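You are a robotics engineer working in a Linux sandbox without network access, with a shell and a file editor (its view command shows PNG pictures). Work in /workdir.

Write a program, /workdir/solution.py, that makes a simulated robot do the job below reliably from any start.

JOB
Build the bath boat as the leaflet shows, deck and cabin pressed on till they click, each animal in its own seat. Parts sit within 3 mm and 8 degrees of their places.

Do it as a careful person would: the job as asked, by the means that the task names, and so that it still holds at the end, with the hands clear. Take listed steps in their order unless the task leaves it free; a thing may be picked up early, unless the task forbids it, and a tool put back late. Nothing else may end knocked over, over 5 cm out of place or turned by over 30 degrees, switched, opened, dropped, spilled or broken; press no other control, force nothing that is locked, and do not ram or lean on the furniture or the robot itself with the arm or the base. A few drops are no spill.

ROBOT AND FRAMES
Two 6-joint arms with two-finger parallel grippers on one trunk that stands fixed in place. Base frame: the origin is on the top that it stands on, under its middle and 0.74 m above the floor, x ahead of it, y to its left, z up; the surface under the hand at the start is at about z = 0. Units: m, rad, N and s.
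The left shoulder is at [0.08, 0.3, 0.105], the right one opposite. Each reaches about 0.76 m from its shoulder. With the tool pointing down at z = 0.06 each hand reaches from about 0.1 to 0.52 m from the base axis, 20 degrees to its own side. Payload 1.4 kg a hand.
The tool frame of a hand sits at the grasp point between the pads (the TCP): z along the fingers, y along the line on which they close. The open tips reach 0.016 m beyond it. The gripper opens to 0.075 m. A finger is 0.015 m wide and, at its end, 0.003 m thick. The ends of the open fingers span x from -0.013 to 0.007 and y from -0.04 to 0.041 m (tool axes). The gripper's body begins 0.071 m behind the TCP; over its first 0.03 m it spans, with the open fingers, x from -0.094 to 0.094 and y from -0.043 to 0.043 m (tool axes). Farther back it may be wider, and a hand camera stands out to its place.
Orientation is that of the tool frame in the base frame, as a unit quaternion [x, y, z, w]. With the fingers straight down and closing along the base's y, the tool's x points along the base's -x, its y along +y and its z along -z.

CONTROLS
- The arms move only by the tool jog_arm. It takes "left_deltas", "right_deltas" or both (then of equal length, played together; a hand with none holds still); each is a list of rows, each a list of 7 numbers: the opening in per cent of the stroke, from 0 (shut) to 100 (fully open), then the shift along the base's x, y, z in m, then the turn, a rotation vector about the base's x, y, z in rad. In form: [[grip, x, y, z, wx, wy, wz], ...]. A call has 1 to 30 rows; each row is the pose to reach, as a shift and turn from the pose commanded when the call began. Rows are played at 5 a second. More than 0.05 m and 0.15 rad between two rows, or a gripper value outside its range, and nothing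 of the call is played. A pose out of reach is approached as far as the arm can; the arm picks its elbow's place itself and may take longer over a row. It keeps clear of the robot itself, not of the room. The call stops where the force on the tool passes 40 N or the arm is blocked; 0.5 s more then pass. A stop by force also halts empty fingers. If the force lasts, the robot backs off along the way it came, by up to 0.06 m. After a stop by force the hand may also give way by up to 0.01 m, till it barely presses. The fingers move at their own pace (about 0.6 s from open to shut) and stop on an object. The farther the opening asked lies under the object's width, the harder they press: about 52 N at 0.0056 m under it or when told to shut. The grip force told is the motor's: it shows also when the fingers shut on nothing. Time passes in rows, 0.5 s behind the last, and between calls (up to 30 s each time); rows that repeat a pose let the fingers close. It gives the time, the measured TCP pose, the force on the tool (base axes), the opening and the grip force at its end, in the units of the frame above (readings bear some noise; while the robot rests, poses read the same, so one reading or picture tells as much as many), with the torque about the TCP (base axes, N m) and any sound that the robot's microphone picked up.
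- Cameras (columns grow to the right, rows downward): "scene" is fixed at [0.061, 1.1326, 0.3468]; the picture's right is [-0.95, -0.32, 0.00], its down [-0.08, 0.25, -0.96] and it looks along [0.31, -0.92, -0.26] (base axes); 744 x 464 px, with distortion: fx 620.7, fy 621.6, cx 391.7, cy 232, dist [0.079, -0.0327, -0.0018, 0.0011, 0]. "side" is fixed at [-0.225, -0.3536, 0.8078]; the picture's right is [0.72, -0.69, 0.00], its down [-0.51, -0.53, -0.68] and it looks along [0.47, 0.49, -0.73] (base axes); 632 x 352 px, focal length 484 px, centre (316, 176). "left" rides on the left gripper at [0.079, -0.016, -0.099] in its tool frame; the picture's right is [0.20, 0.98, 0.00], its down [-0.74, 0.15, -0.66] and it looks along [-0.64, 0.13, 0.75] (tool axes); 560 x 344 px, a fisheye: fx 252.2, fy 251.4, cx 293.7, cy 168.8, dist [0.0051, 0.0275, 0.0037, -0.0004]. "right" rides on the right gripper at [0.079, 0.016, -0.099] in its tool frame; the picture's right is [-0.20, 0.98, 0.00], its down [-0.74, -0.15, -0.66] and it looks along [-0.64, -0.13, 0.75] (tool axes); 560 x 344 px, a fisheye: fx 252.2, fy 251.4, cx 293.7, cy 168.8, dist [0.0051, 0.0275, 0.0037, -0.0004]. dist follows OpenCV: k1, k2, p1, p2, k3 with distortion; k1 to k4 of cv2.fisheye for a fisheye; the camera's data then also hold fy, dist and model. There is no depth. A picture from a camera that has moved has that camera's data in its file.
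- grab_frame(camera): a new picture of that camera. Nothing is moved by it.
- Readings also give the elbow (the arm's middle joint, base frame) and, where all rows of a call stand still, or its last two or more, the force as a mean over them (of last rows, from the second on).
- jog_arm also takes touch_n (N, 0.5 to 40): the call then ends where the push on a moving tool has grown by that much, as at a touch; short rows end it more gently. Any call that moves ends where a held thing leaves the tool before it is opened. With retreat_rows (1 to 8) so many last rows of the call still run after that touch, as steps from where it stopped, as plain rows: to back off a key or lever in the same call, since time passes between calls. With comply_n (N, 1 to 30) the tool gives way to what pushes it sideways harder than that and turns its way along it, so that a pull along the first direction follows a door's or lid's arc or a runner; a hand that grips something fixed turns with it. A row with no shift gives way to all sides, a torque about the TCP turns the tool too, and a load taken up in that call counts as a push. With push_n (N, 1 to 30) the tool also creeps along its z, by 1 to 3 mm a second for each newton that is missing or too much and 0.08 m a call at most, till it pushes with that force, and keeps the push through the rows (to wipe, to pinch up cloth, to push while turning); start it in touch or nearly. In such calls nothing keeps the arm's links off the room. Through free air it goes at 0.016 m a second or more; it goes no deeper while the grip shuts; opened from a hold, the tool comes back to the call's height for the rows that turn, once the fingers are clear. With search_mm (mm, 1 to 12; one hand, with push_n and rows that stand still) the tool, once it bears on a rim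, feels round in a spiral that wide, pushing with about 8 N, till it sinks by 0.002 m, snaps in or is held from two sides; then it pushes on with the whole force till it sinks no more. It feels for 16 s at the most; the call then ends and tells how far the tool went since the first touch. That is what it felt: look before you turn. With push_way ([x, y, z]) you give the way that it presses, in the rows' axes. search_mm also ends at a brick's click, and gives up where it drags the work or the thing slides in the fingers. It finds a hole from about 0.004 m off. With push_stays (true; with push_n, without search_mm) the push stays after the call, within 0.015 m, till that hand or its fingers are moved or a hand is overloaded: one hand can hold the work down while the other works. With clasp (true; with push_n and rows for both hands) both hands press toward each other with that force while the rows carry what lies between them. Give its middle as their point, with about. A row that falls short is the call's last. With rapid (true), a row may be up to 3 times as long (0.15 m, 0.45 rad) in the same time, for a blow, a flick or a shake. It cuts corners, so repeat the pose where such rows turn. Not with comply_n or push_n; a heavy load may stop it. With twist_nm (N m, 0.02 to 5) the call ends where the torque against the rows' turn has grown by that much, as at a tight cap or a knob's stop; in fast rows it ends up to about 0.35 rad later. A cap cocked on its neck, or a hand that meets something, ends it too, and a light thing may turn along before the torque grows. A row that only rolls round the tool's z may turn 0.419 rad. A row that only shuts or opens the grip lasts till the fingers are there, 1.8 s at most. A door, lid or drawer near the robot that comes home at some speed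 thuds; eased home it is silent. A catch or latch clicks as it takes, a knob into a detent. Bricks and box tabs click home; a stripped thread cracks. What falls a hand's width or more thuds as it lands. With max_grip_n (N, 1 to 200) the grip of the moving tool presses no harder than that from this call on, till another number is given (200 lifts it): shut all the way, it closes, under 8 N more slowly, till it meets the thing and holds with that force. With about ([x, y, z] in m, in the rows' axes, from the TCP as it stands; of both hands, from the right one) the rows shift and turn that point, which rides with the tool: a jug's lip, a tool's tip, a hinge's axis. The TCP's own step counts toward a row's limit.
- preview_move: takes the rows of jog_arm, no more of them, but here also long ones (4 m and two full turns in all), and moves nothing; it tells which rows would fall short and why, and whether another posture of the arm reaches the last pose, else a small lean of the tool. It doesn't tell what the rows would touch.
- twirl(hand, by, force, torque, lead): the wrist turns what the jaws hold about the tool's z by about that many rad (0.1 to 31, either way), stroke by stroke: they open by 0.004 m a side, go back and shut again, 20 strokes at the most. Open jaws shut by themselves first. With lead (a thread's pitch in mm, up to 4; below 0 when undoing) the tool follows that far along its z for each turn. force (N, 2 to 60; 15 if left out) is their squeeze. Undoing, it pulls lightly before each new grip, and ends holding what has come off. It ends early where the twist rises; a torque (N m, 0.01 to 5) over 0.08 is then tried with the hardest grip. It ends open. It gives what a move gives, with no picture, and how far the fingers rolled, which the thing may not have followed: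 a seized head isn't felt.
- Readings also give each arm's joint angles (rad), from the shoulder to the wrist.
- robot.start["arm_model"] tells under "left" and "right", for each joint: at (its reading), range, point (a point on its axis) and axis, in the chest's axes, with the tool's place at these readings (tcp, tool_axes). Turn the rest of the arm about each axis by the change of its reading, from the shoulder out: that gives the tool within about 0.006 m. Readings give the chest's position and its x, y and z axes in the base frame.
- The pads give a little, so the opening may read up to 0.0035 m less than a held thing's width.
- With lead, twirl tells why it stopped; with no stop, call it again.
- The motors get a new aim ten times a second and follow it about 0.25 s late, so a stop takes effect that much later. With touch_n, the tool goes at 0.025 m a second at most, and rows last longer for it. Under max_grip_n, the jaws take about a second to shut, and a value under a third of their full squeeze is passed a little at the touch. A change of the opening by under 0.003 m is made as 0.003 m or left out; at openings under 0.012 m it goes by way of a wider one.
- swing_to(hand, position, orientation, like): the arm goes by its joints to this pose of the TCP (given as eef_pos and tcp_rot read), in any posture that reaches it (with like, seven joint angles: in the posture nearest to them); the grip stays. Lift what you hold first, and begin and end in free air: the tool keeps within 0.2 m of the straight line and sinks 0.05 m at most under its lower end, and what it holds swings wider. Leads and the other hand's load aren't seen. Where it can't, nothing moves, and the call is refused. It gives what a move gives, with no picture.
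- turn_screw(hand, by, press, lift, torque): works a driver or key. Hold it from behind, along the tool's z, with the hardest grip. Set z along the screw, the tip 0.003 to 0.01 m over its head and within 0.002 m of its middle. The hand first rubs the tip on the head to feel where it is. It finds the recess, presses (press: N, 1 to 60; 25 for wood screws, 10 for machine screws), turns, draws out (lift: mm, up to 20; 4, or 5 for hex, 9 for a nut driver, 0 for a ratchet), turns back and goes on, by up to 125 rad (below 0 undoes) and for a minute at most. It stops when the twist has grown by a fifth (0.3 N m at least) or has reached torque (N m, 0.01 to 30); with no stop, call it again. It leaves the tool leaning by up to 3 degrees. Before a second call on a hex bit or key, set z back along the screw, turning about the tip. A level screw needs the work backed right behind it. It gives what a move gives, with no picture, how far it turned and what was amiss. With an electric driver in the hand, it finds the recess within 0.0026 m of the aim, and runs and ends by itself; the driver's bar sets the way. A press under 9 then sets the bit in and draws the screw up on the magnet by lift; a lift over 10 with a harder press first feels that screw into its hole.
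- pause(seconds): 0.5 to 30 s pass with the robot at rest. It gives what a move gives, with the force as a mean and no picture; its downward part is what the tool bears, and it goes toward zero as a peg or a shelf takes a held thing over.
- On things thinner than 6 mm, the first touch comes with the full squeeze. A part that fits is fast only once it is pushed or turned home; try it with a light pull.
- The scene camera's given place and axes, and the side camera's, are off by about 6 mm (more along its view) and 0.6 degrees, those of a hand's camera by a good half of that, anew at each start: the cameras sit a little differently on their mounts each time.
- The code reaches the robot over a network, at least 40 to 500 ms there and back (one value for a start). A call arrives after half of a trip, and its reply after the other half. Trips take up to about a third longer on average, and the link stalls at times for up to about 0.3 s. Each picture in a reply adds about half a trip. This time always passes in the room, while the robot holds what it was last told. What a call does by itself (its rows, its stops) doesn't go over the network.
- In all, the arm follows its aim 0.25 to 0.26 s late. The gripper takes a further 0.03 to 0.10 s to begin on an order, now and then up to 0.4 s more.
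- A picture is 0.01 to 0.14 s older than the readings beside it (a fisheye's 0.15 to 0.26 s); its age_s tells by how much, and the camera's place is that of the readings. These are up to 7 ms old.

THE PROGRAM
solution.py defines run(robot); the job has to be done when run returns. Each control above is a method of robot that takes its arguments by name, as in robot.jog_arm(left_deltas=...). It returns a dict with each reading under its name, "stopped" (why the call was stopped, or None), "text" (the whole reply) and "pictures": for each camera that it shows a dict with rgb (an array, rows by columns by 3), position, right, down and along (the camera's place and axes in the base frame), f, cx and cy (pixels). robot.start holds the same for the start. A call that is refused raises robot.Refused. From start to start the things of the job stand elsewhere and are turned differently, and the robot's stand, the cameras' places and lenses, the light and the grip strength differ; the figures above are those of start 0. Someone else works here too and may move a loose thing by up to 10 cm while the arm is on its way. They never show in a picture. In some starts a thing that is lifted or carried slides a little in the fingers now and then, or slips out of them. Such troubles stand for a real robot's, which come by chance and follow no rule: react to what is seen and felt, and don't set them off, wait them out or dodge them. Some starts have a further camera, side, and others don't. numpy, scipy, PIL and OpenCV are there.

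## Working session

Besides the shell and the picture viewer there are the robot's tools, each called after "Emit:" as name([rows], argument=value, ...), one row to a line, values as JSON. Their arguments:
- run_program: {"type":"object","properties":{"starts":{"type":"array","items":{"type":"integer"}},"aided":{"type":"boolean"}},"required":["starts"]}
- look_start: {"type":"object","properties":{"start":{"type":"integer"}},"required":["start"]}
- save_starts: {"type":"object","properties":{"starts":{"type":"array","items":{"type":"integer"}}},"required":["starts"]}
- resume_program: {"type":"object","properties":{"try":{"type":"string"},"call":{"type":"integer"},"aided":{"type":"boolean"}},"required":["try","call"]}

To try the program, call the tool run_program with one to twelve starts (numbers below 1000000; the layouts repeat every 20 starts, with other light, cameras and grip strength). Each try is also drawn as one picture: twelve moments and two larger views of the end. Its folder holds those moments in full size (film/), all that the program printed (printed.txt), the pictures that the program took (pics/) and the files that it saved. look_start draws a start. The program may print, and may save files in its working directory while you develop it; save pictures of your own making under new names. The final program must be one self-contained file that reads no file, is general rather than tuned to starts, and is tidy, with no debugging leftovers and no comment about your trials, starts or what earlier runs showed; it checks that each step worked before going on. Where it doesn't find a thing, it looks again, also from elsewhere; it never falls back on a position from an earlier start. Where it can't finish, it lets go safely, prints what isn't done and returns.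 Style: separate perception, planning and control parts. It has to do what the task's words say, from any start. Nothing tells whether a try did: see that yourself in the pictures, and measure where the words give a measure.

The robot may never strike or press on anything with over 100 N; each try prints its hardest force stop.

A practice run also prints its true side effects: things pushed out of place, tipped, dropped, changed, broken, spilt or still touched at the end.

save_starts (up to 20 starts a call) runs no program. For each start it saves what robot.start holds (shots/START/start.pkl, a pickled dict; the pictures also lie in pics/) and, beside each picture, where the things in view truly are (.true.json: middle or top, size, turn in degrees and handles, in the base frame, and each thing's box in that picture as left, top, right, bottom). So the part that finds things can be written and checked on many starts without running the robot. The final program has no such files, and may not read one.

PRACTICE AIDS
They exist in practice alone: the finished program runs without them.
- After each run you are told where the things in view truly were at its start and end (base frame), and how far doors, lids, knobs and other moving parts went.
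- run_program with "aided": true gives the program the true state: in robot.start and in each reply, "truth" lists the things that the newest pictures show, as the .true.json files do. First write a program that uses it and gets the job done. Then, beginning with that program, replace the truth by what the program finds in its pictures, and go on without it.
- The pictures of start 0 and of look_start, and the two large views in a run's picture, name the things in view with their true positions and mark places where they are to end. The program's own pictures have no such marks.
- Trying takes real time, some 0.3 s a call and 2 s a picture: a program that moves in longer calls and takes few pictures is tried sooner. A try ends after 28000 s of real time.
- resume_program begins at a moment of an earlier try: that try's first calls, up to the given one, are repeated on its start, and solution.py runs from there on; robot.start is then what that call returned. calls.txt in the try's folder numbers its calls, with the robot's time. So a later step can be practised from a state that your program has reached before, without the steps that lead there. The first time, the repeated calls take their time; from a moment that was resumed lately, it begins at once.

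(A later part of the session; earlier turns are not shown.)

```bash
cd /workdir; cat src/34_fit.py src/35_detect.py
```

```text
# ======================================================================================
# Perception: fitting a model to a picture
# ======================================================================================

RANDOM = np.random.default_rng(0)


class Backdrop:
    """What the bodies that are already known hide or account for in a view."""

    STRIDE = 3

    def __init__(self, view, bodies):
        self.view = view
        columns, rows = (np.arange(1, n + 1, self.STRIDE) for n in (view.width, view.height))
        self.pixels = np.minimum(np.stack(np.meshgrid(columns, rows), -1),
                                 (view.width - 1, view.height - 1))
        self.rays = view.rays(self.pixels) @ view.pose[:3, :3].T
        self.depth = np.where(view.shows(self.pixels), np.inf, 0)
        self.taken = np.zeros(self.depth.shape, bool)
        self.add(bodies)

    def add(self, bodies):
        depth, paint, _ = (a.reshape(self.depth.shape) for a in cast_scene(
            bodies, self.view.pose[:3, 3], self.rays.reshape(-1, 3)))
        self.depth = np.minimum(self.depth, depth)
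        self.taken |= np.isfinite(depth)
        for each in np.unique(paint[np.isfinite(depth)]):
            alike = self.view.gains(each, self.pixels) > 0
            self.taken |= ndimage.binary_dilation(paint == each, iterations=2) & alike

    def locate(self, points):
        """For points in the camera's frame: pixel, cell, and whether nothing hides them."""
        pixels = np.clip(self.view.project(points) + 0.5, 0, self.pixels[-1, -1]).astype(np.intp)
        cell = pixels[..., 1] // self.STRIDE, pixels[..., 0] // self.STRIDE
        return pixels, cell, (self.depth[cell] > norm(points) - 4 * MM) & (points[..., 2] > 0)

    def shows(self, points):
        return self.locate(carry(invert(self.view.pose), points))[2]

    def table_votes(self, points):
        """1 for each point that shows the table's colour, -1 for another, 0 if it is hidden."""
        pixels, cell, shown = self.locate(carry(invert(self.view.pose), points))
        return np.sign(self.view.gains(TABLE, pixels)) * (shown & ~self.taken[cell])

    def scores(self, mesh, frames, unseen=0.0):
        """How many more pixels speak for each pose of a mesh than against it."""
        in_camera = invert(self.view.pose) @ frames
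        points, paints, area = mesh.looks_from(invert(in_camera)[:, :3, 3])
        points = carry(in_camera, points)
        pixels, cell, shown = self.locate(points)
        gain = self.view.gains(paints, pixels)
        gain = np.where(self.taken[cell], np.minimum(gain, 0), gain)
        area = area[:, None] * (self.view.focal[0] / norm(points)) ** 2
        own = np.mean((np.where(shown, gain, unseen) * area)[:, :INNER_POINTS], 1)
        spill = np.mean((np.where(shown, np.maximum(gain, 0), 0) * area)[:, INNER_POINTS:], 1)
        return own - 0.8 * spill


def anneal(score, starts, noise, rounds=9, crowd=160):
    """Climb from poses to the best-scoring ones, by random steps that shrink."""
    frames, scores = starts, score(starts)
    for scale in 0.68 ** np.arange(rounds):
        best = np.argsort(-scores)[:max(3, round(24 * scale))]
        frames, scores = frames[best], scores[best]
        steps = scale * RANDOM.standard_normal((crowd, 6)) * (RANDOM.random((crowd, 6)) < 0.7)
        tried = nudge(frames[np.arange(crowd) % len(frames)], steps @ noise)
        frames, scores = np.concatenate([frames, tried]), np.r_[scores, score(tried)]
    return frames[np.argmax(scores)], scores.max()


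def sighting(view, others, mesh, frame):
    """A mesh's sample points in a view: pixels, paints, which of them show, and its size in pixels."""
    eye = view.pose[:3, 3]
    points, paints, area = mesh.looks_from(carry(invert(frame), eye))
    points = carry(frame, points)
    pixels, distance = view.pixels(points), norm(points - eye)
    shown = view.shows(pixels)
    if shown.any():
        _, met, owner = cast_scene([(mesh, frame)] + others, eye, unit(points - eye))
        shown[:INNER_POINTS] &= owner[:INNER_POINTS] == 0
        shown[INNER_POINTS:] &= owner[INNER_POINTS:] < 0
        paints = np.where(owner == 0, met, paints)
    size = area * np.mean((shown * (view.focal[0] / distance) ** 2)[:INNER_POINTS])
    return (pixels + 0.5).astype(np.intp), paints, shown, size


def blur(view, mesh, frame, prior):
    """A view's scale (px/m) at a mesh, and by how many pixels the mesh's outline may be off."""
    scale = view.focal[0] / max(norm(carry(frame, mesh.middle) - view.pose[:3, 3]), 0.1)
    return scale, scale * math.sqrt(np.trace(prior[:3, :3]) / 2 + np.trace(prior[3:, 3:]) * mesh.radius ** 2 / 3)


def align(view, others, bodies, prior):
    """The common move, within the prior of the first, that lays bodies on their colours in a view."""
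    backdrop, start = Backdrop(view, others), bodies[0][1]
    sharpness, noise = np.linalg.inv(prior + spread(0.2, 0.1)), root(prior)
    sizes = [sighting(view, [], *body)[3] + 100 for body in bodies]

    def score(frames):
        steps, moves = difference(frames, start), frames @ invert(start)
        return (sum(backdrop.scores(mesh, moves @ frame) / size for (mesh, frame), size in zip(bodies, sizes))
                - 0.01 * np.sum(steps @ sharpness * steps, 1))

    starts = nudge(start, 1.4 * RANDOM.standard_normal((500, 6)) @ noise)
    return anneal(score, starts, 0.6 * noise)[0] @ invert(start)


class Fit:
    """The pose at which a view shows a mesh, given a prior pose and covariance and other bodies."""

    def __init__(self, view, others, mesh, frame, prior, guess=None, reaches=None):
        self.view, self.others, self.mesh, self.start, self.prior = view, others, mesh, frame, prior
        self.frame = frame if guess is None else guess
        self.scale, off = blur(view, mesh, frame, prior)
        if guess is None and off > 3:
            self.frame = align(view, others, [(mesh, frame)], prior) @ frame
        for reach in reaches or ((5, 3, 2) if off > 1.5 else (3.5, 2)):
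            self._follow_edges(reach)
        self._judge()

    def _follow_edges(self, reach):
        edges = Edges(self.view, self.others + [(self.mesh, self.frame)], len(self.others), reach)
        to_camera, axes = invert(self.view.pose), self.view.pose[:3, :3]
        error = math.hypot(0.3, 0.15 * MM * self.scale)
        for tolerance in np.geomspace(0.6 * reach, 0.7, 5):
            residuals, weights, slopes, _ = edges.pull(to_camera @ self.frame, tolerance)
            slopes = slopes @ axes.T
            rows = np.c_[slopes, np.cross(edges.points @ self.frame[:3, :3].T, slopes)]
            weights = weights / (1 + weights.sum() / 60) / error ** 2
            self.information = rows.T * weights @ rows
            self.pull = (rows.T @ (weights * residuals)
                         + self.information @ difference(self.frame, self.start))
            self.step = self.prior @ np.linalg.solve(np.eye(6) + self.information @ self.prior, self.pull)
            self.frame = nudge(self.start, self.step)
        self.edges = edges
        self.outline, self.support = 4 * edges.weights.sum(), edges.support(to_camera @ self.frame)

    def _judge(self):
        pixels, paints, shown, self.size = sighting(self.view, self.others, self.mesh, self.frame)
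        self.shown = shown[:INNER_POINTS].mean()
        inner, outer = (np.flatnonzero(shown & ((np.arange(len(shown)) < INNER_POINTS) == on))
                        for on in (True, False))
        self.fill = self.view.gains(paints[inner], pixels[inner]).sum() / max(len(inner), 1)
        self.on_table = np.sum(self.view.gains(TABLE, pixels[outer]) > 0) / max(len(outer), 1)
        self.merit = self.size * (self.fill + self.support - 0.5)
        self.surprise = self.step @ np.linalg.solve(self.prior + spread(0.1, 0.05), self.step)

    @property
    def good(self):
        return self.support > 0.28 and self.fill > 0.1 and self.surprise < 30

    @property
    def plain(self):
        """Whether the mesh should be plain to see, were it there."""
        return self.shown > 0.6 and self.size > 250 and self.scale * MM > 0.55

    @property
    def weight(self):
        """How much this sighting counts towards believing in a thing."""
        return (min(self.scale * MM / 0.7, 1.3) * self.shown * np.clip(5 * self.support - 1.2, 0, 1.2)
                * np.clip(2.5 * self.on_table - 1, 0.2, 1))

    def painted(self):
        """The sum, over all pixels that the mesh covers, of how well they match its paints."""
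        corners = self.view.pixels(carry(self.frame, self.mesh.corners))
        low, high = corners.min(0).astype(int), corners.max(0).astype(int) + 2
        stride = max(1, round(math.sqrt(np.prod(high - low)) / 60))
        pixels = np.mgrid[low[0]:high[0]:stride, low[1]:high[1]:stride].reshape(2, -1).T
        pixels = pixels[self.view.shows(pixels)]
        _, paint, owner = cast_scene([(self.mesh, self.frame)] + self.others, self.view.pose[:3, 3],
                                     self.view.rays(pixels) @ self.view.pose[:3, :3].T)
        return self.view.gains(paint[owner == 0], pixels[owner == 0]).sum() * stride ** 2

    def measurement(self):
        """Information and pull, no surer than the models are exact."""
        floor = spread(25, 4) if self.mesh is LEAFLET.mesh else spread(0.12, 0.08)
        trust = np.clip((self.support - 0.2) / 0.25, 0.2, 1) ** 2 / max(self.surprise / 10, 1)
        damping = trust * np.linalg.inv(np.eye(6) + self.information @ floor)
        return damping @ self.information, damping @ self.pull

# ======================================================================================
# Perception: finding things that are not yet known
# ======================================================================================

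WORK_RADIUS = 0.76


def lying(millimetres, degrees):
    """The covariance of a thing that is known to stand on the table."""
    return spread((millimetres, millimetres, 0.15), (0.1, 0.1, degrees))


def in_work_zone(points):
    aside = np.abs(points[..., 1]) - foot_of(1)[1, 3]
    return (np.hypot(points[..., 0] - foot_of(1)[0, 3], aside) < WORK_RADIUS) & (points[..., 0] > -0.25)


def ground_points(view, rays, height):
    """Where rays meet a level plane; far away if they don't."""
    eye = view.pose[:3, 3]
    return eye + rays * (np.maximum(eye[2] - height, 0) / np.maximum(-rays[..., 2], 1e-3))[..., None]


def largest_patch(mask):
    labels, count = ndimage.label(mask, np.ones((3, 3)))
    return labels == 1 + np.argmax(np.bincount(labels.ravel())[1:]) if count else mask


def propose(backdrop, mesh, rests, cells, count=300, weigh=lambda frames: 1):
    """The pose of a mesh, lying in one of its rests, that best accounts for a patch of the view."""
    count *= min(len(rests), 3)
    rays = RANDOM.choice(backdrop.rays[cells], count)
    frames = pose(rot_z(RANDOM.uniform(0, 2 * np.pi, count))) @ rests[np.arange(count) % len(rests)]
    points = mesh.looks_from(mesh.middle - np.einsum("ki,kij->kj", rays, frames[:, :3, :3]))[0]
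    anchors = carry(frames, points[np.arange(count), RANDOM.integers(INNER_POINTS, size=count), None])[:, 0]
    frames[:, :3, 3] += ground_points(backdrop.view, rays, anchors[:, 2]) - anchors
    reach = 2 + 0.2 * mesh.radius / MM
    return anneal(lambda tried: backdrop.scores(mesh, tried, -0.2) * weigh(tried), frames,
                  root(spread((reach, reach, 0), (0, 0, 25))), rounds=7, crowd=120)


def find_leaflet(view, bodies, camera_doubt):
    """The fit of a printed board that stands on the table and faces the robot, or None."""
    backdrop, mesh = Backdrop(view, bodies), LEAFLET.mesh
    cells = (view.gains(PRINT, backdrop.pixels) > 0.5) & ~backdrop.taken
    cells &= np.any([in_work_zone(ground_points(view, backdrop.rays, z)) for z in (0.02, 0.1, 0.2)], 0)
    strip = np.linspace((-0.115, -0.2, 0), (-0.115, 0.2, 0), 20)

    def standing(frames):
        votes = backdrop.table_votes(carry(frames, strip))
        facing = (np.sum(frames[:, :3, 0] * frames[:, :3, 3], 1) > 0.15) & in_work_zone(frames[:, :3, 3])
        return facing * np.sum(votes > 0, 1) / (np.sum(votes != 0, 1) + 2)

    fits = []
    for _ in range(4 if cells.any() else 0):
        frame, score = propose(backdrop, mesh, mesh.rests[:1], cells, 2000, standing)
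        if score > 0:
            prior = camera_doubt(frame[:3, 3]) + lying(15, 4)
            fits.append(Fit(view, bodies, mesh, frame, prior, frame, (10, 6, 3, 2)))
    return max((fit for fit in fits if fit.support > 0.15), key=lambda fit: fit.merit, default=None)


class Search:
    """Goes through the patches of a view that nothing accounts for, the largest first."""

    def __init__(self, backdrop, bodies, allowed, camera_doubt):
        self.backdrop, self.bodies, self.camera_doubt = backdrop, list(bodies), camera_doubt
        self.view = view = backdrop.view
        self.open = (allowed(ground_points(view, backdrop.rays, 0.02)) & view.shows(backdrop.pixels)
                     & (view.gains(TABLE, backdrop.pixels) < 0.5))

    def finds(self, wanted):
        """Yield a fit for each thing found; `wanted` gives the rests to try for each mesh."""
        masks = {mesh: np.any([self.view.gains(paint, self.backdrop.pixels) > 0.3
                               for paint in mesh.main_paints], 0) for mesh in wanted}
        for _ in range(24):
            free = self.open & ~self.backdrop.taken
            patch = max((largest_patch(mask & free) for mask in masks.values()), key=np.sum)
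            if patch.sum() < 4:
                return
            fit = self._explain(patch, {mesh: rests for mesh, rests in wanted.items()
                                        if np.sum(masks[mesh] & patch) > 0.3 * patch.sum()})
            if fit is None:
                self.open &= ~patch
            else:
                self.bodies.append((fit.mesh, fit.frame))
                self.backdrop.add(self.bodies[-1:])
                yield fit

    def _explain(self, patch, rivals):
        proposals = [(*propose(self.backdrop, mesh, rests, patch), mesh) for mesh, rests in rivals.items()]
        best = max(score for _, score, _ in proposals)
        fits = [self._refine(mesh, frame) for frame, score, mesh in proposals if score > max(0.7 * best, 12)]
        fits = [fit for fit in fits if fit.support > 0.28 and fit.fill > 0.1 and fit.on_table > 0.3]
        return max(fits, key=lambda fit: fit.merit, default=None)

    def _refine(self, mesh, frame):
        prior = self.camera_doubt(frame[:3, 3]) + lying(3, 10)
        if frame[2, 2] < 0.99:
            prior = prior + spread((0, 0, 1), (8, 8, 0))
        return Fit(self.view, self.bodies, mesh, frame, prior, frame)


class TableMap:
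    """Where the table has been seen, and from that where the wall behind the leaflet stands."""

    CELL = 0.01

    def __init__(self):
        x, y = np.meshgrid(np.arange(-0.5, 1.1, self.CELL), np.arange(-1.2, 1.2, self.CELL), indexing="ij")
        self.points = np.stack([x, y, np.zeros_like(x)], -1)
        self.votes = np.zeros(x.shape)
        self.known = np.array([(x, 0.33 * sign) for x in (0.03, 0.1) for sign in BOTH])  # the robot stands on it
        self.sides, self.wall = ConvexHull(self.known).equations, None

    def take_in(self, backdrop, leaflet):
        gap = self.points - backdrop.view.pose[:3, 3]
        self.votes += backdrop.table_votes(self.points) * np.minimum(-gap[..., 2] / norm(gap) ** 3, 5)
        top = largest_patch(ndimage.binary_opening(self.votes > 0.1, np.ones((3, 3))))
        self.sides = ConvexHull(np.r_[self.points[top][:, :2], self.known]).equations
        if leaflet.found:
            self._find_wall(leaflet.frame)

    def _find_wall(self, leaflet):
        points, votes = self.points[self.votes != 0], np.sign(self.votes[self.votes != 0])
        offsets, best = np.arange(0.08, 0.2, 0.005), -np.inf
        for angle in np.arange(-10, 11) * DEG:
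            normal = rot_z(heading(leaflet) + angle)[:, 0]
            behind = (points - leaflet[:3, 3]) @ normal
            near = np.abs(behind - 0.14) < 0.11
            beyond = behind[near] - offsets[:, None]
            scores = (-np.sign(beyond) * (np.abs(beyond) < 0.04)) @ votes[near] - 100 * offsets
            if scores.max() > best:
                best = scores.max()
                self.wall = np.r_[normal, -normal @ leaflet[:3, 3] - offsets[np.argmax(scores)]]

    def inside(self, points):
        """How far points lie within the table's edges."""
        return -np.max(points[..., :2] @ self.sides[:, :2].T + self.sides[:, 2], -1)

    def before_wall(self, points):
        if self.wall is None:
            return np.ones(points.shape[:-1])
        return -(points @ self.wall[:3] + self.wall[3])
```

```bash
cd /workdir; cat src/36_world.py
```

```text
# ======================================================================================
# Perception: the world as the cameras show it
# ======================================================================================


def joints_read(sign, angles, position):
    """The joints as read, sharpened by the finer reading of the tool's position."""
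    joints = np.delete(angles, 2)
    frames = link_frames(sign, joints)
    moves = joint_twists(sign, frames)[:3]
    gap = position - frames[6, :3, 3]
    return joints + moves.T @ np.linalg.solve(moves @ moves.T + 0.02 * np.eye(3), gap)


def table_colour(view):
    """The bluest of the pale colours that cover much of the work zone."""
    pixels = np.stack(np.meshgrid(np.arange(0, view.width, 5), np.arange(0, view.height, 5)), -1)
    colours = cv2.blur(view.rgb, (5, 5))[::5, ::5]
    ground = ground_points(view, view.rays(pixels) @ view.pose[:3, :3].T, 0)
    colours = colours[view.shows(pixels) & in_work_zone(ground) & (colours.mean(-1) > 45)]
    tints = colour_features(colours / 128)[:, :2]
    blueness = tints[:, 1] - tints[:, 0]
    company = cKDTree(tints).query_ball_point(tints, 0.006, return_length=True) * (blueness < 0.2)
    tint = tints[np.argmax(np.where(company > 0.25 * company.max(), blueness, -1))]
    for _ in range(8):
        alike = norm(tints - tint) < 0.012
        tint = tints[alike].mean(0)
    return colours[alike].mean(0) / colours[alike].mean() * np.percentile(colours[alike].mean(1), 60)


class Camera(Node):
    def __init__(self, belief, picture, arm=None):
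        seen_from = View(picture).pose
        if arm is None:
            super().__init__(belief, None, seen_from, spread(8, 0.7))
        else:
            self.mount = invert(ideal_tool(arm.sign, arm.joints)) @ seen_from
            super().__init__(belief, arm, self.mount, spread(3.5, 0.35))
        self.white, self.pictures, self.view = None, 0, None

    def doubt_at(self, point):
        """How far off a thing at this point may seem, from the doubt about the camera alone."""
        return self.belief.doubt(lever(np.eye(3), point - self.frame[:3, 3]) @ self.jacobian())

    def develop(self, picture):
        self.view = view = View(picture)
        if self.parent is not None:
            arm = self.parent
            arm.read(ideal_joints(arm.sign, view.pose @ invert(self.mount)), arm.drive)
        view.pose = self.frame
        if self.white is None:
            self.white = table_colour(view)
        view.colour = view.rgb / self.white
        self.pictures += 1
        return view


class Thing(Node):
    """A part: loose on the table, held by an arm, or sitting on another part."""

    def __init__(self, belief, design):
        super().__init__(belief, None, np.eye(4), spread(0, 0))
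        self.design, self.name, self.mesh = design, design.name, design.mesh
        self.found = False
        self.turn_checked = 0  # the largest size (px) at which all its turns were compared

    @property
    def root(self):
        return self.parent.root if isinstance(self.parent, Thing) else self

    @property
    def loose(self):
        return self.found and self.parent is None

    @property
    def upright(self):
        return self.frame[2, 2] > 0.97

    def play(self, millimetres, degrees):
        """The covariance of a chance movement, which keeps an upright thing on the table."""
        if self.parent is None and self.frame[2, 2] > 0.999 and abs(self.frame[2, 3]) < 1 * MM:
            return spread((millimetres, millimetres, 0), (0, 0, degrees))
        return spread(millimetres, degrees)


@dataclasses.dataclass(eq=False)
class Guess:
    """Something that has been sighted, but not often or well enough to be relied on."""

    mesh: Mesh
    frame: np.ndarray
    evidence: float = 0.0
    best: float = 0.0


@functools.lru_cache(4)
def joined(members):
    """One mesh for several parts, given as pairs of a mesh and its flattened pose in the first."""
    def moved(kind):
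        return [placed(solid, np.reshape(at, (4, 4))[:3, :3], np.reshape(at, (4, 4))[:3, 3] / MM)
                for mesh, at in members for solid in getattr(mesh, kind)]
    return members[0][0] if len(members) == 1 else Mesh(moved("solids"), moved("vague"))


class World:
    """The arms, the cameras and the things, kept up to date from readings and pictures."""

    def __init__(self, start):
        self.belief = Belief()
        self.arms = {side: ArmModel(self.belief, side, self.joints_in(start, side), start[side + "_width"])
                     for side in SIDES}
        self.cameras = {name: Camera(self.belief, picture, self.arms.get(name))
                        for name, picture in start["pictures"].items()}
        self.parts = {design.name: Thing(self.belief, design) for design in STEPS}
        self.leaflet = Thing(self.belief, LEAFLET)
        self.table, self.guesses = TableMap(), []
        self.toppled = False  # whether parts are also looked for lying on their sides

    @staticmethod
    def joints_in(reply, side):
        return joints_read(SIDES[side], reply[side + "_joint angles"], reply[side + "_eef_pos"])

    def read(self, reply, commands):
        for side, arm in self.arms.items():
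            joints = self.joints_in(reply, side)
            arm.read(joints, np.clip((commands[side] - joints) / 0.005, -1, 1))
            arm.width = reply[side + "_width"]

    @property
    def things(self):
        return [thing for thing in (self.leaflet, *self.parts.values()) if thing.root.found]

    @property
    def missing(self):
        return [part for part in self.parts.values() if not part.found]

    def group(self, root):
        return [root] + [part for part in self.parts.values() if part.root is root and part is not root]

    def whole_mesh(self, root):
        """The mesh of a part together with all that sits on it."""
        back = invert(root.frame)
        return joined(tuple((part.mesh, tuple((back @ part.frame).round(3).ravel() + 0.0))
                            for part in self.group(root)))

    def bodies(self, without=()):
        """Every known body as a mesh with its frame; leaving out an arm leaves out its fingers."""
        bodies = [(thing.mesh, thing.frame) for thing in self.things if thing not in without]
        for arm in self.arms.values():
            bodies += [*zip(LINKS, arm.links), (PALM, arm.frame)]
            bodies += [(mesh, arm.frame @ shift(y=sign * arm.width / 2))
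                       for mesh, sign in zip(FINGERS, BOTH) if arm not in without]
        return bodies + [(POST, np.eye(4))]

    def observe(self, name, picture):
        """Take in a picture. Returns the fit of each thing that it bears out."""
        look = Look(self, self.cameras[name], picture)
        self._forget_a_little(look.camera)
        if look.camera.pictures <= 8 and name in SIDES and self.arms[name].held is None:
            look.calibrate_mount()
        if not self.leaflet.found and name not in SIDES:
            look.find_leaflet()
        look.track()
        if self.missing:
            look.search()
        return look

    def _forget_a_little(self, camera):
        """Keep the belief open to correction, most of all while it rests on few pictures."""
        share = 0.015 + 0.15 / camera.pictures
        if camera.parent is not None:
            span = camera.parent.span
            self.belief.cov[span, span] += np.diag(share * ArmModel.DOUBT) ** 2
        for part in self.parts.values():
            if part.loose:
                part.loosen(part.play(0.15 + 3 * share, 0.1 + 3 * share))


class Look:
    """The work on one picture."""

    def __init__(self, world, camera, picture):
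        self.world, self.camera, self.belief = world, camera, world.belief
        self.view = camera.develop(picture)
        self.fits = {}  # the things that the picture bears out
        self.denied = []  # the things that should show well, and don't
        self.rough = {}  # where things roughly show, in the camera's frame

    def calibrate_mount(self):
        """Find how a hand's camera sits, from the empty fingers that it shows."""
        arm = self.camera.parent
        jacobian = Node.jacobian_against(arm, self.camera)
        fit = Fit(self.view, self.world.bodies([arm]), gripper_mesh(round(arm.width, 4)), arm.frame,
                  self.belief.doubt(jacobian))
        if fit.support > 0.35:
            self._update(jacobian, fit)

    def find_leaflet(self):
        fit = find_leaflet(self.view, self.world.bodies(), self.camera.doubt_at)
        if fit is not None:
            self._adopt(self.world.leaflet, fit)

    def track(self):
        """Fit every known thing in view; give up those that are plainly no longer there."""
        world = self.world
        sizes = {thing: self._size(thing) for thing in world.things}
        seen = sorted((thing for thing in sizes if sizes[thing] > 70),
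                      key=lambda thing: (thing is world.leaflet, -sizes[thing]))
        self._align([thing for thing in seen if thing.root.loose and thing is not world.leaflet][:6])
        for root in dict.fromkeys(thing.root for thing in seen):
            members = [thing for thing in seen if thing.root is root]
            if self._follow(members[0]) or self._recover(root, members[0]):
                for thing in members[1:]:
                    self._follow(thing)
            elif root.loose and root is not world.leaflet and members[0] in self.denied:
                root.found = False

    def _align(self, things):
        """If the camera's own pose is in doubt, first find roughly where all things show."""
        if len(things) > 1:
            first, prior = things[0], self._prior(things[0])
            if blur(self.view, first.mesh, first.frame, prior)[1] > 2:
                move = align(self.view, self.world.bodies(things),
                             [(thing.mesh, thing.frame) for thing in things], prior)
                self.rough = {thing: invert(self.view.pose) @ move @ thing.frame for thing in things}

    def _size(self, thing):
        _, _, shown, size = sighting(self.view, self.world.bodies([thing]), thing.mesh, thing.frame)
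        return size * (shown[:INNER_POINTS].mean() > 0.15)

    def _prior(self, thing):
        return self.belief.doubt(thing.jacobian_against(self.camera))

    def _update(self, jacobian, fit):
        self.belief.update(jacobian, *fit.measurement())
        self.view.pose = self.camera.frame

    def _follow(self, thing):
        """Fit a thing where it is believed to be."""
        others = self.world.bodies([thing])
        guess = self.view.pose @ self.rough[thing] if thing in self.rough else None
        fit = Fit(self.view, others, thing.mesh, thing.frame, self._prior(thing), guess)
        if guess is not None and not fit.good:
            fit = Fit(self.view, others, thing.mesh, thing.frame, fit.prior)
        if fit.size > max(1.4 * thing.turn_checked, 250) and fit.fill > 0.1 and fit.shown > 0.6:
            fit = self._compare_turns(thing, fit)
        if fit.good:
            self._update(thing.jacobian_against(self.camera), fit)
            self.fits[thing] = fit
        elif fit.plain:
            self.denied.append(thing)
        return fit.good

    def _compare_turns(self, thing, fit):
        """A small part's outline says little about the way it faces: let its paints decide."""
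        thing.turn_checked = fit.size
        if thing.design.turns == ROUND or thing.mesh.radius > 0.05:
            return fit
        axis = np.r_[0, 0, 0, thing.frame[:3, 2]]
        doubt = thing.play(1.5, 0) + np.outer(axis, axis) * (15 * DEG) ** 2
        turns = pose(rot_z(np.arange(0, 360 // thing.design.turns, 30) * DEG))
        rivals = [Fit(self.view, fit.others, thing.mesh, frame, fit.prior + doubt, frame, (3, 2))
                  for frame in fit.frame @ turns]
        best = max(rivals, key=lambda rival: rival.painted() + 0.5 * fit.size * rival.support)
        if best is rivals[0] or not best.good:
            return fit
        thing.local = thing.local @ turns[rivals.index(best)]
        thing.loosen(doubt)
        return Fit(self.view, fit.others, thing.mesh, thing.frame, self._prior(thing), best.frame)

    def _recover(self, root, largest):
        """Fit a thing, with all that sits on it, that has shifted a little."""
        if root is self.world.leaflet:
            return False
        play = root.play(6, min(12, 0.5 / root.mesh.radius))
        fit = Fit(self.view, self.world.bodies(self.world.group(root)), self.world.whole_mesh(root),
                  root.frame, self._prior(root) + play)
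        if not fit.good or fit.shown < 0.3 or fit.support < 0.35:
            return False
        root.loosen(play)
        self._update(root.jacobian_against(self.camera), fit)
        self.fits[largest] = fit
        self.denied = [thing for thing in self.denied if thing is not largest]
        return True

    def search(self):
        """Look for the missing parts, and believe in those that have been sighted well enough."""
        world = self.world
        bodies = world.bodies()
        backdrop = Backdrop(self.view, bodies)
        world.table.take_in(backdrop, world.leaflet)
        meshes = {part: world.whole_mesh(part) for part in world.parts.values() if part.parent is None}
        wanted = {mesh: mesh.rests[:None if world.toppled and not part.found else 1]
                  for part, mesh in meshes.items()}
        search = Search(backdrop, bodies, lambda points: in_work_zone(points)
                        & (world.table.before_wall(points) > -0.02), self.camera.doubt_at)
        unsighted = list(world.guesses)
        for fit in search.finds(wanted):
            guess = self._note(fit)
            unsighted = [other for other in unsighted if other is not guess]
            part = next((part for part in world.missing if meshes.get(part) is fit.mesh), None)
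            needed = 2.2 if STEEL in fit.mesh.main_paints else 1.2
            if part and self.camera.parent and guess.evidence > needed and fit.weight > 0.5:
                self._adopt(part, fit)
                world.guesses.remove(guess)
        for guess in unsighted:
            _, _, shown, size = sighting(self.view, bodies, guess.mesh, guess.frame)
            guess.evidence -= (shown.mean() > 0.8) * min(size / 500, 1)
        world.guesses = [guess for guess in world.guesses if guess.evidence > 0]

    def _note(self, fit):
        """Add a sighting to the guess that it agrees with, or to a new one."""
        def apart(guess):
            return norm(guess.frame[:3, 3] - fit.frame[:3, 3]) + (guess.mesh is not fit.mesh)

        guess = min(self.world.guesses, key=apart, default=None)
        if guess is None or apart(guess) > 0.045:
            guess = Guess(fit.mesh, fit.frame)
            self.world.guesses.append(guess)
        guess.evidence += fit.weight
        if fit.weight >= guess.best:
            guess.frame, guess.best = fit.frame, fit.weight
        return guess

    def _adopt(self, thing, fit):
        """Bring a newly found thing into the belief."""
        upright = fit.frame[2, 2] > 0.97
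        frame = pose(rot_z(heading(fit.frame)), fit.frame[:3, 3] * [1, 1, 0]) if upright else fit.frame
        thing.put(None, frame, lying(30, 20) if upright else spread((30, 30, 1.5), 10))
        thing.found, thing.turn_checked = True, 0
        self.fits[thing] = Fit(self.view, self.world.bodies(self.world.group(thing)), fit.mesh, frame,
                               self._prior(thing), fit.frame, (3, 2))
        self._update(thing.jacobian_against(self.camera), self.fits[thing])
```

```bash
cd /workdir; cat src/40_room.py src/42_grasps.py src/44_hops.py
```

```text
# ======================================================================================
# Planning: clearance and paths
# ======================================================================================


def probes_on(mesh, spacing, margin, chosen=lambda points: slice(None)):
    """Small balls (x, y, z, radius) that cover a mesh. Spacing and margin are in mm."""
    points = mesh.skin(spacing * MM / 2)
    points = points[chosen(points)]
    first = np.unique((points / (spacing * MM)).round() + 0.0, axis=0, return_index=True)[1]
    return np.c_[points[first], np.full(len(first), margin * MM)]


def beads(start, end, radius):
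    count = int(norm(np.subtract(end, start)) / radius) + 2
    return np.c_[np.linspace(start, end, count), np.full(count, radius)] * MM


LINK_PROBES = {2: beads((0, 0, 60), (0, 0, 264), 58),
               3: np.r_[beads((0, 0, 10), (20, 0, 50), 62), beads((70, 0, 60), (245, 0, 60), 52)],
               4: np.r_[beads((0, 0, 0), (0, 0, -70), 54), beads((40, 0, -74), (85, 0, -74), 50)]}
FINGER_PROBES = [np.r_[probes_on(mesh, 3, 0, lambda points: points[:, 2] > 0),
                       probes_on(mesh, 6, 1, lambda points: np.abs(points[:, 2] + 0.013) < 0.013),
                       probes_on(mesh, 11, 3, lambda points: points[:, 2] < -0.026)] for mesh in FINGERS]
PALM_PROBES = probes_on(PALM, 22, 7)
TALLEST_PART = 0.075
JOINT_PACE = np.array([0.4, 0.4, 0.3, 0.2, 0.17, 0.08])  # about how far (m) each joint moves the hand


def finger_probes(width):
    return np.concatenate([probes + [0, sign * width / 2, 0, 0] for probes, sign in zip(FINGER_PROBES, BOTH)])


def hand_probes(arm, width):
    camera = beads((-10, -16 * arm.sign, -112), (87, -16 * arm.sign, -108), 19)
    return np.r_[finger_probes(width), PALM_PROBES, camera]


@functools.lru_cache(32)
def load_probes(mesh):
    return probes_on(mesh, 3 + mesh.radius / MM / 15, 1)


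def gaps_to(mesh, frame, points, radii, within=0.03):
    """For each set of balls, the least gap to a body, which may have a frame for each set."""
    centre = carry(frame, mesh.middle[None])
    near = norm(points - centre) < mesh.radius + radii + within
    gaps = np.full(near.shape, within)
    if near.any():
        back = invert(frame)
        local = carry(back, points[near]) if frame.ndim == 2 else carry(back, points)[near]
        gaps[near] = mesh.distance(local) - np.broadcast_to(radii, near.shape)[near]
    return gaps.min(-1)


class Room:
    """What one arm has to keep clear of, with its fingers open by `width` and perhaps a load."""

    def __init__(self, world, arm, width, load=None, without=()):
        self.arm, self.table = arm, world.table
        self.hand = hand_probes(arm, width)
        if load is not None:
            mesh, in_tool = load
            self.hand = np.r_[self.hand, np.c_[carry(in_tool, load_probes(mesh)[:, :3]), load_probes(mesh)[:, 3]]]
        self.bodies = [(thing.mesh, thing.frame, 0.025 * (thing is world.leaflet))
                       for thing in world.things if thing not in without and thing.root.parent is not arm]
        self.bodies += [(guess.mesh, guess.frame, 0.005) for guess in world.guesses if guess.evidence > 0.8]
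        self.bodies += [(POST, np.eye(4), 0.005)]
        for other in world.arms.values():
            if other is not arm and other not in without:
                self.bodies += [(mesh, frame, 0.015) for mesh, frame in zip(LINKS, other.links)]
                self.bodies += [(HAND_SPACE, other.frame, 0.01)]

    @classmethod
    def as_it_is(cls, world, arm):
        return cls(world, arm, arm.width, arm.held and (world.whole_mesh(arm.held), arm.held.local))

    def clearance(self, joints):
        """The least gap, up to 3 cm, between the arm and all else for each row of joint readings."""
        return np.concatenate([self._clearance(joints[k:k + 200]) for k in range(0, len(joints), 200)] or [[]])

    def _clearance(self, joints):
        links = self.arm.links_at(joints)
        hand = carry(links[:, 6], self.hand[:, :3])
        points = np.concatenate([hand] + [carry(links[:, k], probes[:, :3])
                                          for k, probes in LINK_PROBES.items()], 1)
        radii = np.concatenate([self.hand, *LINK_PROBES.values()])[:, 3]
        gaps = [np.min(points[..., 2] - radii, 1), np.min(self.table.before_wall(points) - radii, 1) - 0.02]
        low, high = points.min((0, 1)) - 0.12, points.max((0, 1)) + 0.12
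        for mesh, frame, margin in self.bodies:
            middle = carry(frame, mesh.middle)
            if norm(middle - np.clip(middle, low, high)) < mesh.radius:
                gaps.append(gaps_to(mesh, frame, points, radii + margin))
        front = self.hand[:, 2] > -0.13
        gaps += [gaps_to(LINKS[k], links[:, k], hand[:, front], self.hand[front, 3]) for k in range(4)]
        return np.min(gaps, 0)

    def heights(self, joints):
        tools = self.arm.links_at(joints)[:, 6]
        return np.min(tools[:, 2, :3] @ self.hand[:, :3].T, 1) + tools[:, 2, 3]

    def route(self, start, goal, floor, margin):
        """Waypoints of a short path that keeps away from things and soon gets above `floor`, or None."""
        ends = np.array([start, goal])
        gaps, heights = np.minimum(self.clearance(ends), margin) - 0.003, self.heights(ends) - 0.01

        def passable(joints):
            away = norm((joints[:, None] - ends) * JOINT_PACE)
            return ((self.heights(joints) > np.minimum(floor, np.min(heights + 0.4 * away, 1)))
                    & (self.clearance(joints) > np.minimum(margin, np.min(gaps + 0.15 * away, 1))))

        nodes = np.r_[ends, detours(start, goal)]
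        nodes = nodes[passable(nodes)]
        lengths = norm((nodes[:, None] - nodes) * JOINT_PACE) + 0.01
        checked = np.zeros(lengths.shape, bool)
        for _ in range(400):
            before = dijkstra(lengths, indices=1, return_predecessors=True)[1]
            if before[0] < 0:
                return None
            path = [0]
            while path[-1] != 1:
                path.append(before[path[-1]])
            leg = next((leg for leg in zip(path, path[1:]) if not checked[leg]), None)
            if leg is None:
                return nodes[path]
            checked[leg] = checked[leg[::-1]] = True
            if not passable(np.linspace(*nodes[list(leg)], int(lengths[leg] / 0.01) + 2)).all():
                lengths[leg] = lengths[leg[::-1]] = 0
        return None


def detours(start, goal, count=70):
    """Postures to go by: along the straight way, but raised, drawn in or turned."""
    share = np.clip(RANDOM.uniform(-0.5, 1.5, (count, 1)), 0, 1)
    size = np.linspace(0.1, 1, count)[:, None]
    raised = RANDOM.random((count, 1)) * [0, -0.5, -0.5, 0.7, 0, 0]
    drawn_in = RANDOM.random((count, 1)) ** 2 * [0, -1, 1, 0, 0, 0]
    turned = RANDOM.standard_normal((count, 6)) * [0.15, 0, 0, 0.25, 0.2, 0.5] * size
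    return np.clip(start + share * (goal - start) + size * (raised + drawn_in + turned), SAFE_LOW, SAFE_HIGH)
# ======================================================================================
# Planning: grasps
# ======================================================================================


@dataclasses.dataclass
class Pinch:
    """Two opposite faces of a part that the pads can hold. Lengths are in mm."""

    at: tuple  # the point between the pads
    width: float
    ways: tuple  # the headings (degrees) of the line along which the fingers may close
    depths: tuple  # how far the fingertips may go past that point, the best first
    cost: float = 0.0


ACROSS, ALONG, ANY_WAY = (90, 270), (0, 180), tuple(range(0, 360, 15))
ANIMAL_PINCHES = [Pinch((0, 0, 15), 23.6, ANY_WAY, (5, 2)), Pinch((0, 0, 35.7), 24.1, ANY_WAY, (7,), 1.5)]
FUNNEL_PINCHES = [Pinch((0, 0, 29), 18.5, ANY_WAY, (10, 5)), Pinch((0, 0, 16), 17.5, ANY_WAY, (5,), 0.3)]
PINCHES = {
    "hull": [Pinch((9.1, 0, 8), 24.5, ACROSS, (2.5,)), Pinch((9.1, 0, 8), 50, ALONG, (2.5,), 0.3)],
    "ballast": [Pinch((0, 0, 11), 17, ACROSS, (3, 1), 0.1), Pinch((0, 0, 11), 43.2, ALONG, (3, 1), 0.4)],
    "wheel": [Pinch((0, 0, 37), 42, ACROSS, (6, 3))]
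    + [Pinch((0, s * 31, 22.5), 11.8, ALONG, (6,), 1.0) for s in BOTH],
    "deck": [Pinch((-22, 0, 15), 39.4, ACROSS, (4,)), Pinch((-38.2, 0, 15), 51.6, ALONG, (4,), 0.4)]
    + [Pinch((x, y, 13), 30.6, ANY_WAY, (2.5,), 1.2 + x / 50) for x, y in SEATS.values()],
    "hood": [Pinch((0, y, 9), 51.8, ALONG, (6, 3), abs(y) / 30) for y in (0, -25, 25)],
    "cabin": [Pinch((0, 0, 24), 47.8, ACROSS, (8, 3)), Pinch((0, 0, 24), 59.8, ALONG, (8, 3), 0.2)],
    "roof": [Pinch((x, 0, 8.7), 53.6, ACROSS, (5,), abs(x) / 20) for x in (0, -20, 20)]
    + [Pinch((0, y, 8.7), 67.8, ALONG, (5,), 0.6 + abs(y) / 20) for y in (0, -15, 15)]
    + [Pinch((s * 22.1, 0, 18), 9.6, ANY_WAY, (5, 2), 1.5) for s in BOTH],
    "aft funnel": FUNNEL_PINCHES,
    "fore funnel": FUNNEL_PINCHES,
    "mast": [Pinch((0, 0, 8), 17.6, ANY_WAY, (4,)), Pinch((0, 0, 43), 6.8, ANY_WAY, (6,), 0.2),
             Pinch((0, 0, 28), 6.8, ANY_WAY, (6,), 0.2)],
    "lifebuoy": [Pinch((0, 0, 5), 31.6, ANY_WAY, (3, 1.5, 0))],
    "lion": ANIMAL_PINCHES,
    "giraffe": ANIMAL_PINCHES[:1] + [Pinch((0, 0, 57.6), 24.1, ANY_WAY, (7,), 1.5)],
    "fox": ANIMAL_PINCHES,
}
PICK_SLACK, RELEASE_SLACK = 0.011, 0.005  # how much wider than a part the fingers open


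class Grasps:
    """All the ways to hold a part: tool poses in its frame, with their widths and costs.

    Grasps that the part's symmetry makes alike share a family.
    """

    def __init__(self, design):
        tools, widths, costs, kinds = [], [], [], []
        for number, pinch in enumerate(PINCHES[design.name]):
            period = 360 if any(pinch.at[:2]) else 360 // (design.turns or 360)
            for way, lean, depth in itertools.product(pinch.ways, range(-180, 180, 10), pinch.depths):
                turn = rot_z((way - 90) * DEG) @ rot_y(lean * DEG) @ DOWN
                lowest = min(turn[2, 2] * depth - 6 * abs(turn[2, 0]), -depth)
                at = (pinch.at - UP * (lowest + depth)) * MM
                tools.append(pose(turn, at) @ shift(z=depth * MM - FINGER_TIP))
                widths.append(pinch.width * MM)
                costs.append(pinch.cost + 0.06 * (pinch.depths[0] - depth))
                kinds.append((number, lean, depth, way % period))
        tools, widths = np.array(tools), np.array(widths)
        fitting = np.zeros(len(tools), bool)
        for width in np.unique(widths):
            same, probes = widths == width, np.r_[finger_probes(width + 4 * MM), PALM_PROBES]
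            fitting[same] = design.mesh.distance(carry(tools[same], probes[:, :3])).min(1) > 0
        self.tools, self.widths, self.costs = tools[fitting], widths[fitting], np.array(costs)[fitting]
        self.families = np.unique(np.array(kinds)[fitting], axis=0, return_inverse=True)[1].ravel()
        points = carry(invert(self.tools), load_probes(design.mesh)[:, :3])
        ahead = (np.abs(points[..., 0] + 0.005) < 0.03) & (np.abs(points[..., 1]) < self.widths[:, None] / 2 + 0.02)
        self.standoffs = FINGER_TIP + 0.012 - np.where(ahead, points[..., 2], 0.01).min(1)


grasps_of = functools.cache(Grasps)
# ======================================================================================
# Planning: how a part gets to its seat
# ======================================================================================

LIFT = 0.012  # how far a part is raised from the table, or stays above its entry, in transit
HOP_COST = 2.0


def seat_of(world, part):
    return world.parts[part.design.base].frame @ shift(*np.array(part.design.seat) * MM)


def raised(frames, height):
    return shift(z=height) @ frames


def backed(tools, distance):
    return pose(tools[..., :3, :3], tools[..., :3, 3] - tools[..., :3, 2] * np.asarray(distance)[..., None])


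def strain(joints):
    """How awkward postures are; infinite for those that are out of bounds."""
    room = np.minimum(joints - SAFE_LOW, SAFE_HIGH - joints)
    cost = np.sum(np.maximum(1 - room / [0.3, 0.3, 0.35, 0.1, 0.4, 0.3], 0) ** 2, -1)
    cost += 0.05 * joints[..., 5] ** 2 + 0.3 * (joints[..., 4] - np.pi / 2) ** 2
    return np.where(np.all(room > 0, -1), cost, np.inf)


class Station:
    """A place where a part is picked up or put down, and what each grasp would cost there."""

    def __init__(self, world, part, frame, lift=LIFT, slack=PICK_SLACK, care=1.0):
        self.world, self.part, self.frame = world, part, frame
        self.lift, self.slack, self.care = lift, slack, care
        self.grasps = grasps_of(part.design)

    def postures(self, arm, chosen):
        """The joints at the grasp, at the lift and at the standoff, for a frame or a stack of them."""
        tools = self.frame[..., None, :, :] @ self.grasps.tools[chosen]
        return arm.joints_for(np.array([tools, raised(tools, self.lift), backed(tools, self.grasps.standoffs[chosen])]))

    def reach_costs(self, arm, chosen):
        upward = (self.frame[..., None, 2:3, :3] @ self.grasps.tools[chosen, :3, 2:3])[..., 0, 0]
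        return strain(self.postures(arm, chosen)).max(0) + 2.5 * self.care * (1 + upward)

    def costs(self, arm, chosen=None):
        """The cost of every grasp, or of the chosen ones, with all that stands around."""
        costs = np.full(len(self.grasps.tools), np.inf)
        chosen = np.arange(len(costs)) if chosen is None else chosen
        costs[chosen] = self.reach_costs(arm, chosen)
        for width in np.unique(self.grasps.widths[np.isfinite(costs)]):
            same = np.flatnonzero(np.isfinite(costs) & (self.grasps.widths == width))
            room = Room(self.world, arm, min(width + self.slack, STROKE), without=[self.part, *self.world.arms.values()])
            for postures in self.postures(arm, same):
                open_still = np.isfinite(costs[same])
                gaps = room.clearance(postures[open_still])
                costs[same[open_still]] += np.where(gaps > 0.6 * MM, np.maximum(1 - gaps / (5 * MM), 0) ** 2 / 2, np.inf)
        return costs


def seat_station(world, part):
    return Station(world, part, seat_of(world, part), part.design.entry * MM + LIFT, RELEASE_SLACK, care=2.0)


@dataclasses.dataclass
class Hop:
    """One pick and place. The two grasps differ by a turn of the part that changes nothing."""

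    arm: ArmModel
    pick: int
    place: int
    site: np.ndarray  # where the part is put on the table, or None for its seat
    cost: float


def best_hop(grasps, arm, pick_costs, place_costs, site=None):
    least = np.full(grasps.families.max() + 1, np.inf)
    np.minimum.at(least, grasps.families, place_costs)
    totals = pick_costs + least[grasps.families] + grasps.costs
    pick = np.argmin(totals)
    place = np.argmin(np.where(grasps.families == grasps.families[pick], place_costs, np.inf))
    return Hop(arm, pick, place, site, totals[pick])


def free_sites(world, part, spacing=0.03):
    """Upright poses on the table that leave room around a part, and how cramped each is."""
    x, y = np.meshgrid(np.arange(-0.1, 0.6, spacing), np.arange(-0.7, 0.7, spacing))
    spots = np.c_[x.ravel(), y.ravel(), np.zeros(x.size)]
    spots = spots[world.table.inside(spots) > 0.06]
    turns = np.arange(0, 360 // (part.design.turns or 360), 30) * DEG
    sites = pose(rot_z(turns), spots[:, None]).reshape(-1, 4, 4)
    outline = part.mesh.corners * [1, 1, 0] + UP * 0.006
    outline = outline[np.unique(np.argmax(outline @ rot_z(np.arange(16) * np.pi / 8)[:, 0].T, 0))]
    outline = np.concatenate([np.linspace(a, outline.mean(0), 3) for a in outline])
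    points = carry(sites, outline)
    bodies = [(thing.mesh, thing.frame) for thing in world.things if thing is not part]
    bodies += [(LINKS[0], arm.links[0]) for arm in world.arms.values()] + [(POST, np.eye(4))]
    gaps = np.min([gaps_to(*body, points, 0, 0.07) for body in bodies] + [world.table.inside(points).min(1) - 0.02], 0)
    return sites[gaps > 0.022], (0.07 - gaps[gaps > 0.022]) * 15


def kindred(grasps, costs, most=25):
    """The grasps of the families that cost least."""
    order = np.argsort(costs + grasps.costs)[:np.isfinite(costs).sum()]
    families = list(dict.fromkeys(grasps.families[order]))
    families = families[:most // 2] + families[most // 2::max(2 * len(families) // most, 1)]
    return np.flatnonzero(np.isin(grasps.families, families))


def plan_hop(world, part):
    """The next hop on the cheapest way to a part's seat, straight or by way of the table."""
    grasps, arms = grasps_of(part.design), world.arms.values()
    picks = {arm: Station(world, part, part.frame).costs(arm) for arm in arms}
    seats = {arm: seat_station(world, part).costs(arm) for arm in arms}
    best = min((best_hop(grasps, arm, picks[arm], seats[arm]) for arm in arms), key=lambda hop: hop.cost)
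    least = sum(min(np.min(costs[arm] + grasps.costs) for arm in arms) for costs in (picks, seats))
    if best.cost <= least + HOP_COST:
        return best if np.isfinite(best.cost) else None
    sites, crowding = free_sites(world, part)
    ends = [{arm: (costs[arm], kindred(grasps, costs[arm])) for arm in arms} for costs in (picks, seats)]
    hopes = HOP_COST + crowding + sum(hopes_at(Station(world, part, sites), end) for end in ends)
    for k in np.argsort(hopes)[:12]:
        if hopes[k] >= best.cost:
            break
        station = Station(world, part, sites[k])
        there, onward = (min((best_hop(grasps, arm, costs, station.costs(arm, chosen), sites[k])
                              for arm, (costs, chosen) in end.items()), key=lambda hop: hop.cost) for end in ends)
        there.cost += onward.cost + HOP_COST + crowding[k]
        best = min(best, there, key=lambda hop: hop.cost)
    return best if np.isfinite(best.cost) else None


def hopes_at(stations, end):
    """For a stack of sites, the least that a hop between each and one end can cost."""
    grasps, hopes = stations.grasps, np.full(len(stations.frame), np.inf)
    for arm, (costs, chosen) in end.items():
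        for family in np.unique(grasps.families[chosen]):
            members = np.flatnonzero(grasps.families == family)
            here = stations.reach_costs(arm, members).min(1)
            hopes = np.minimum(hopes, here + np.min(costs[members] + grasps.costs[members]))
    return hopes
```

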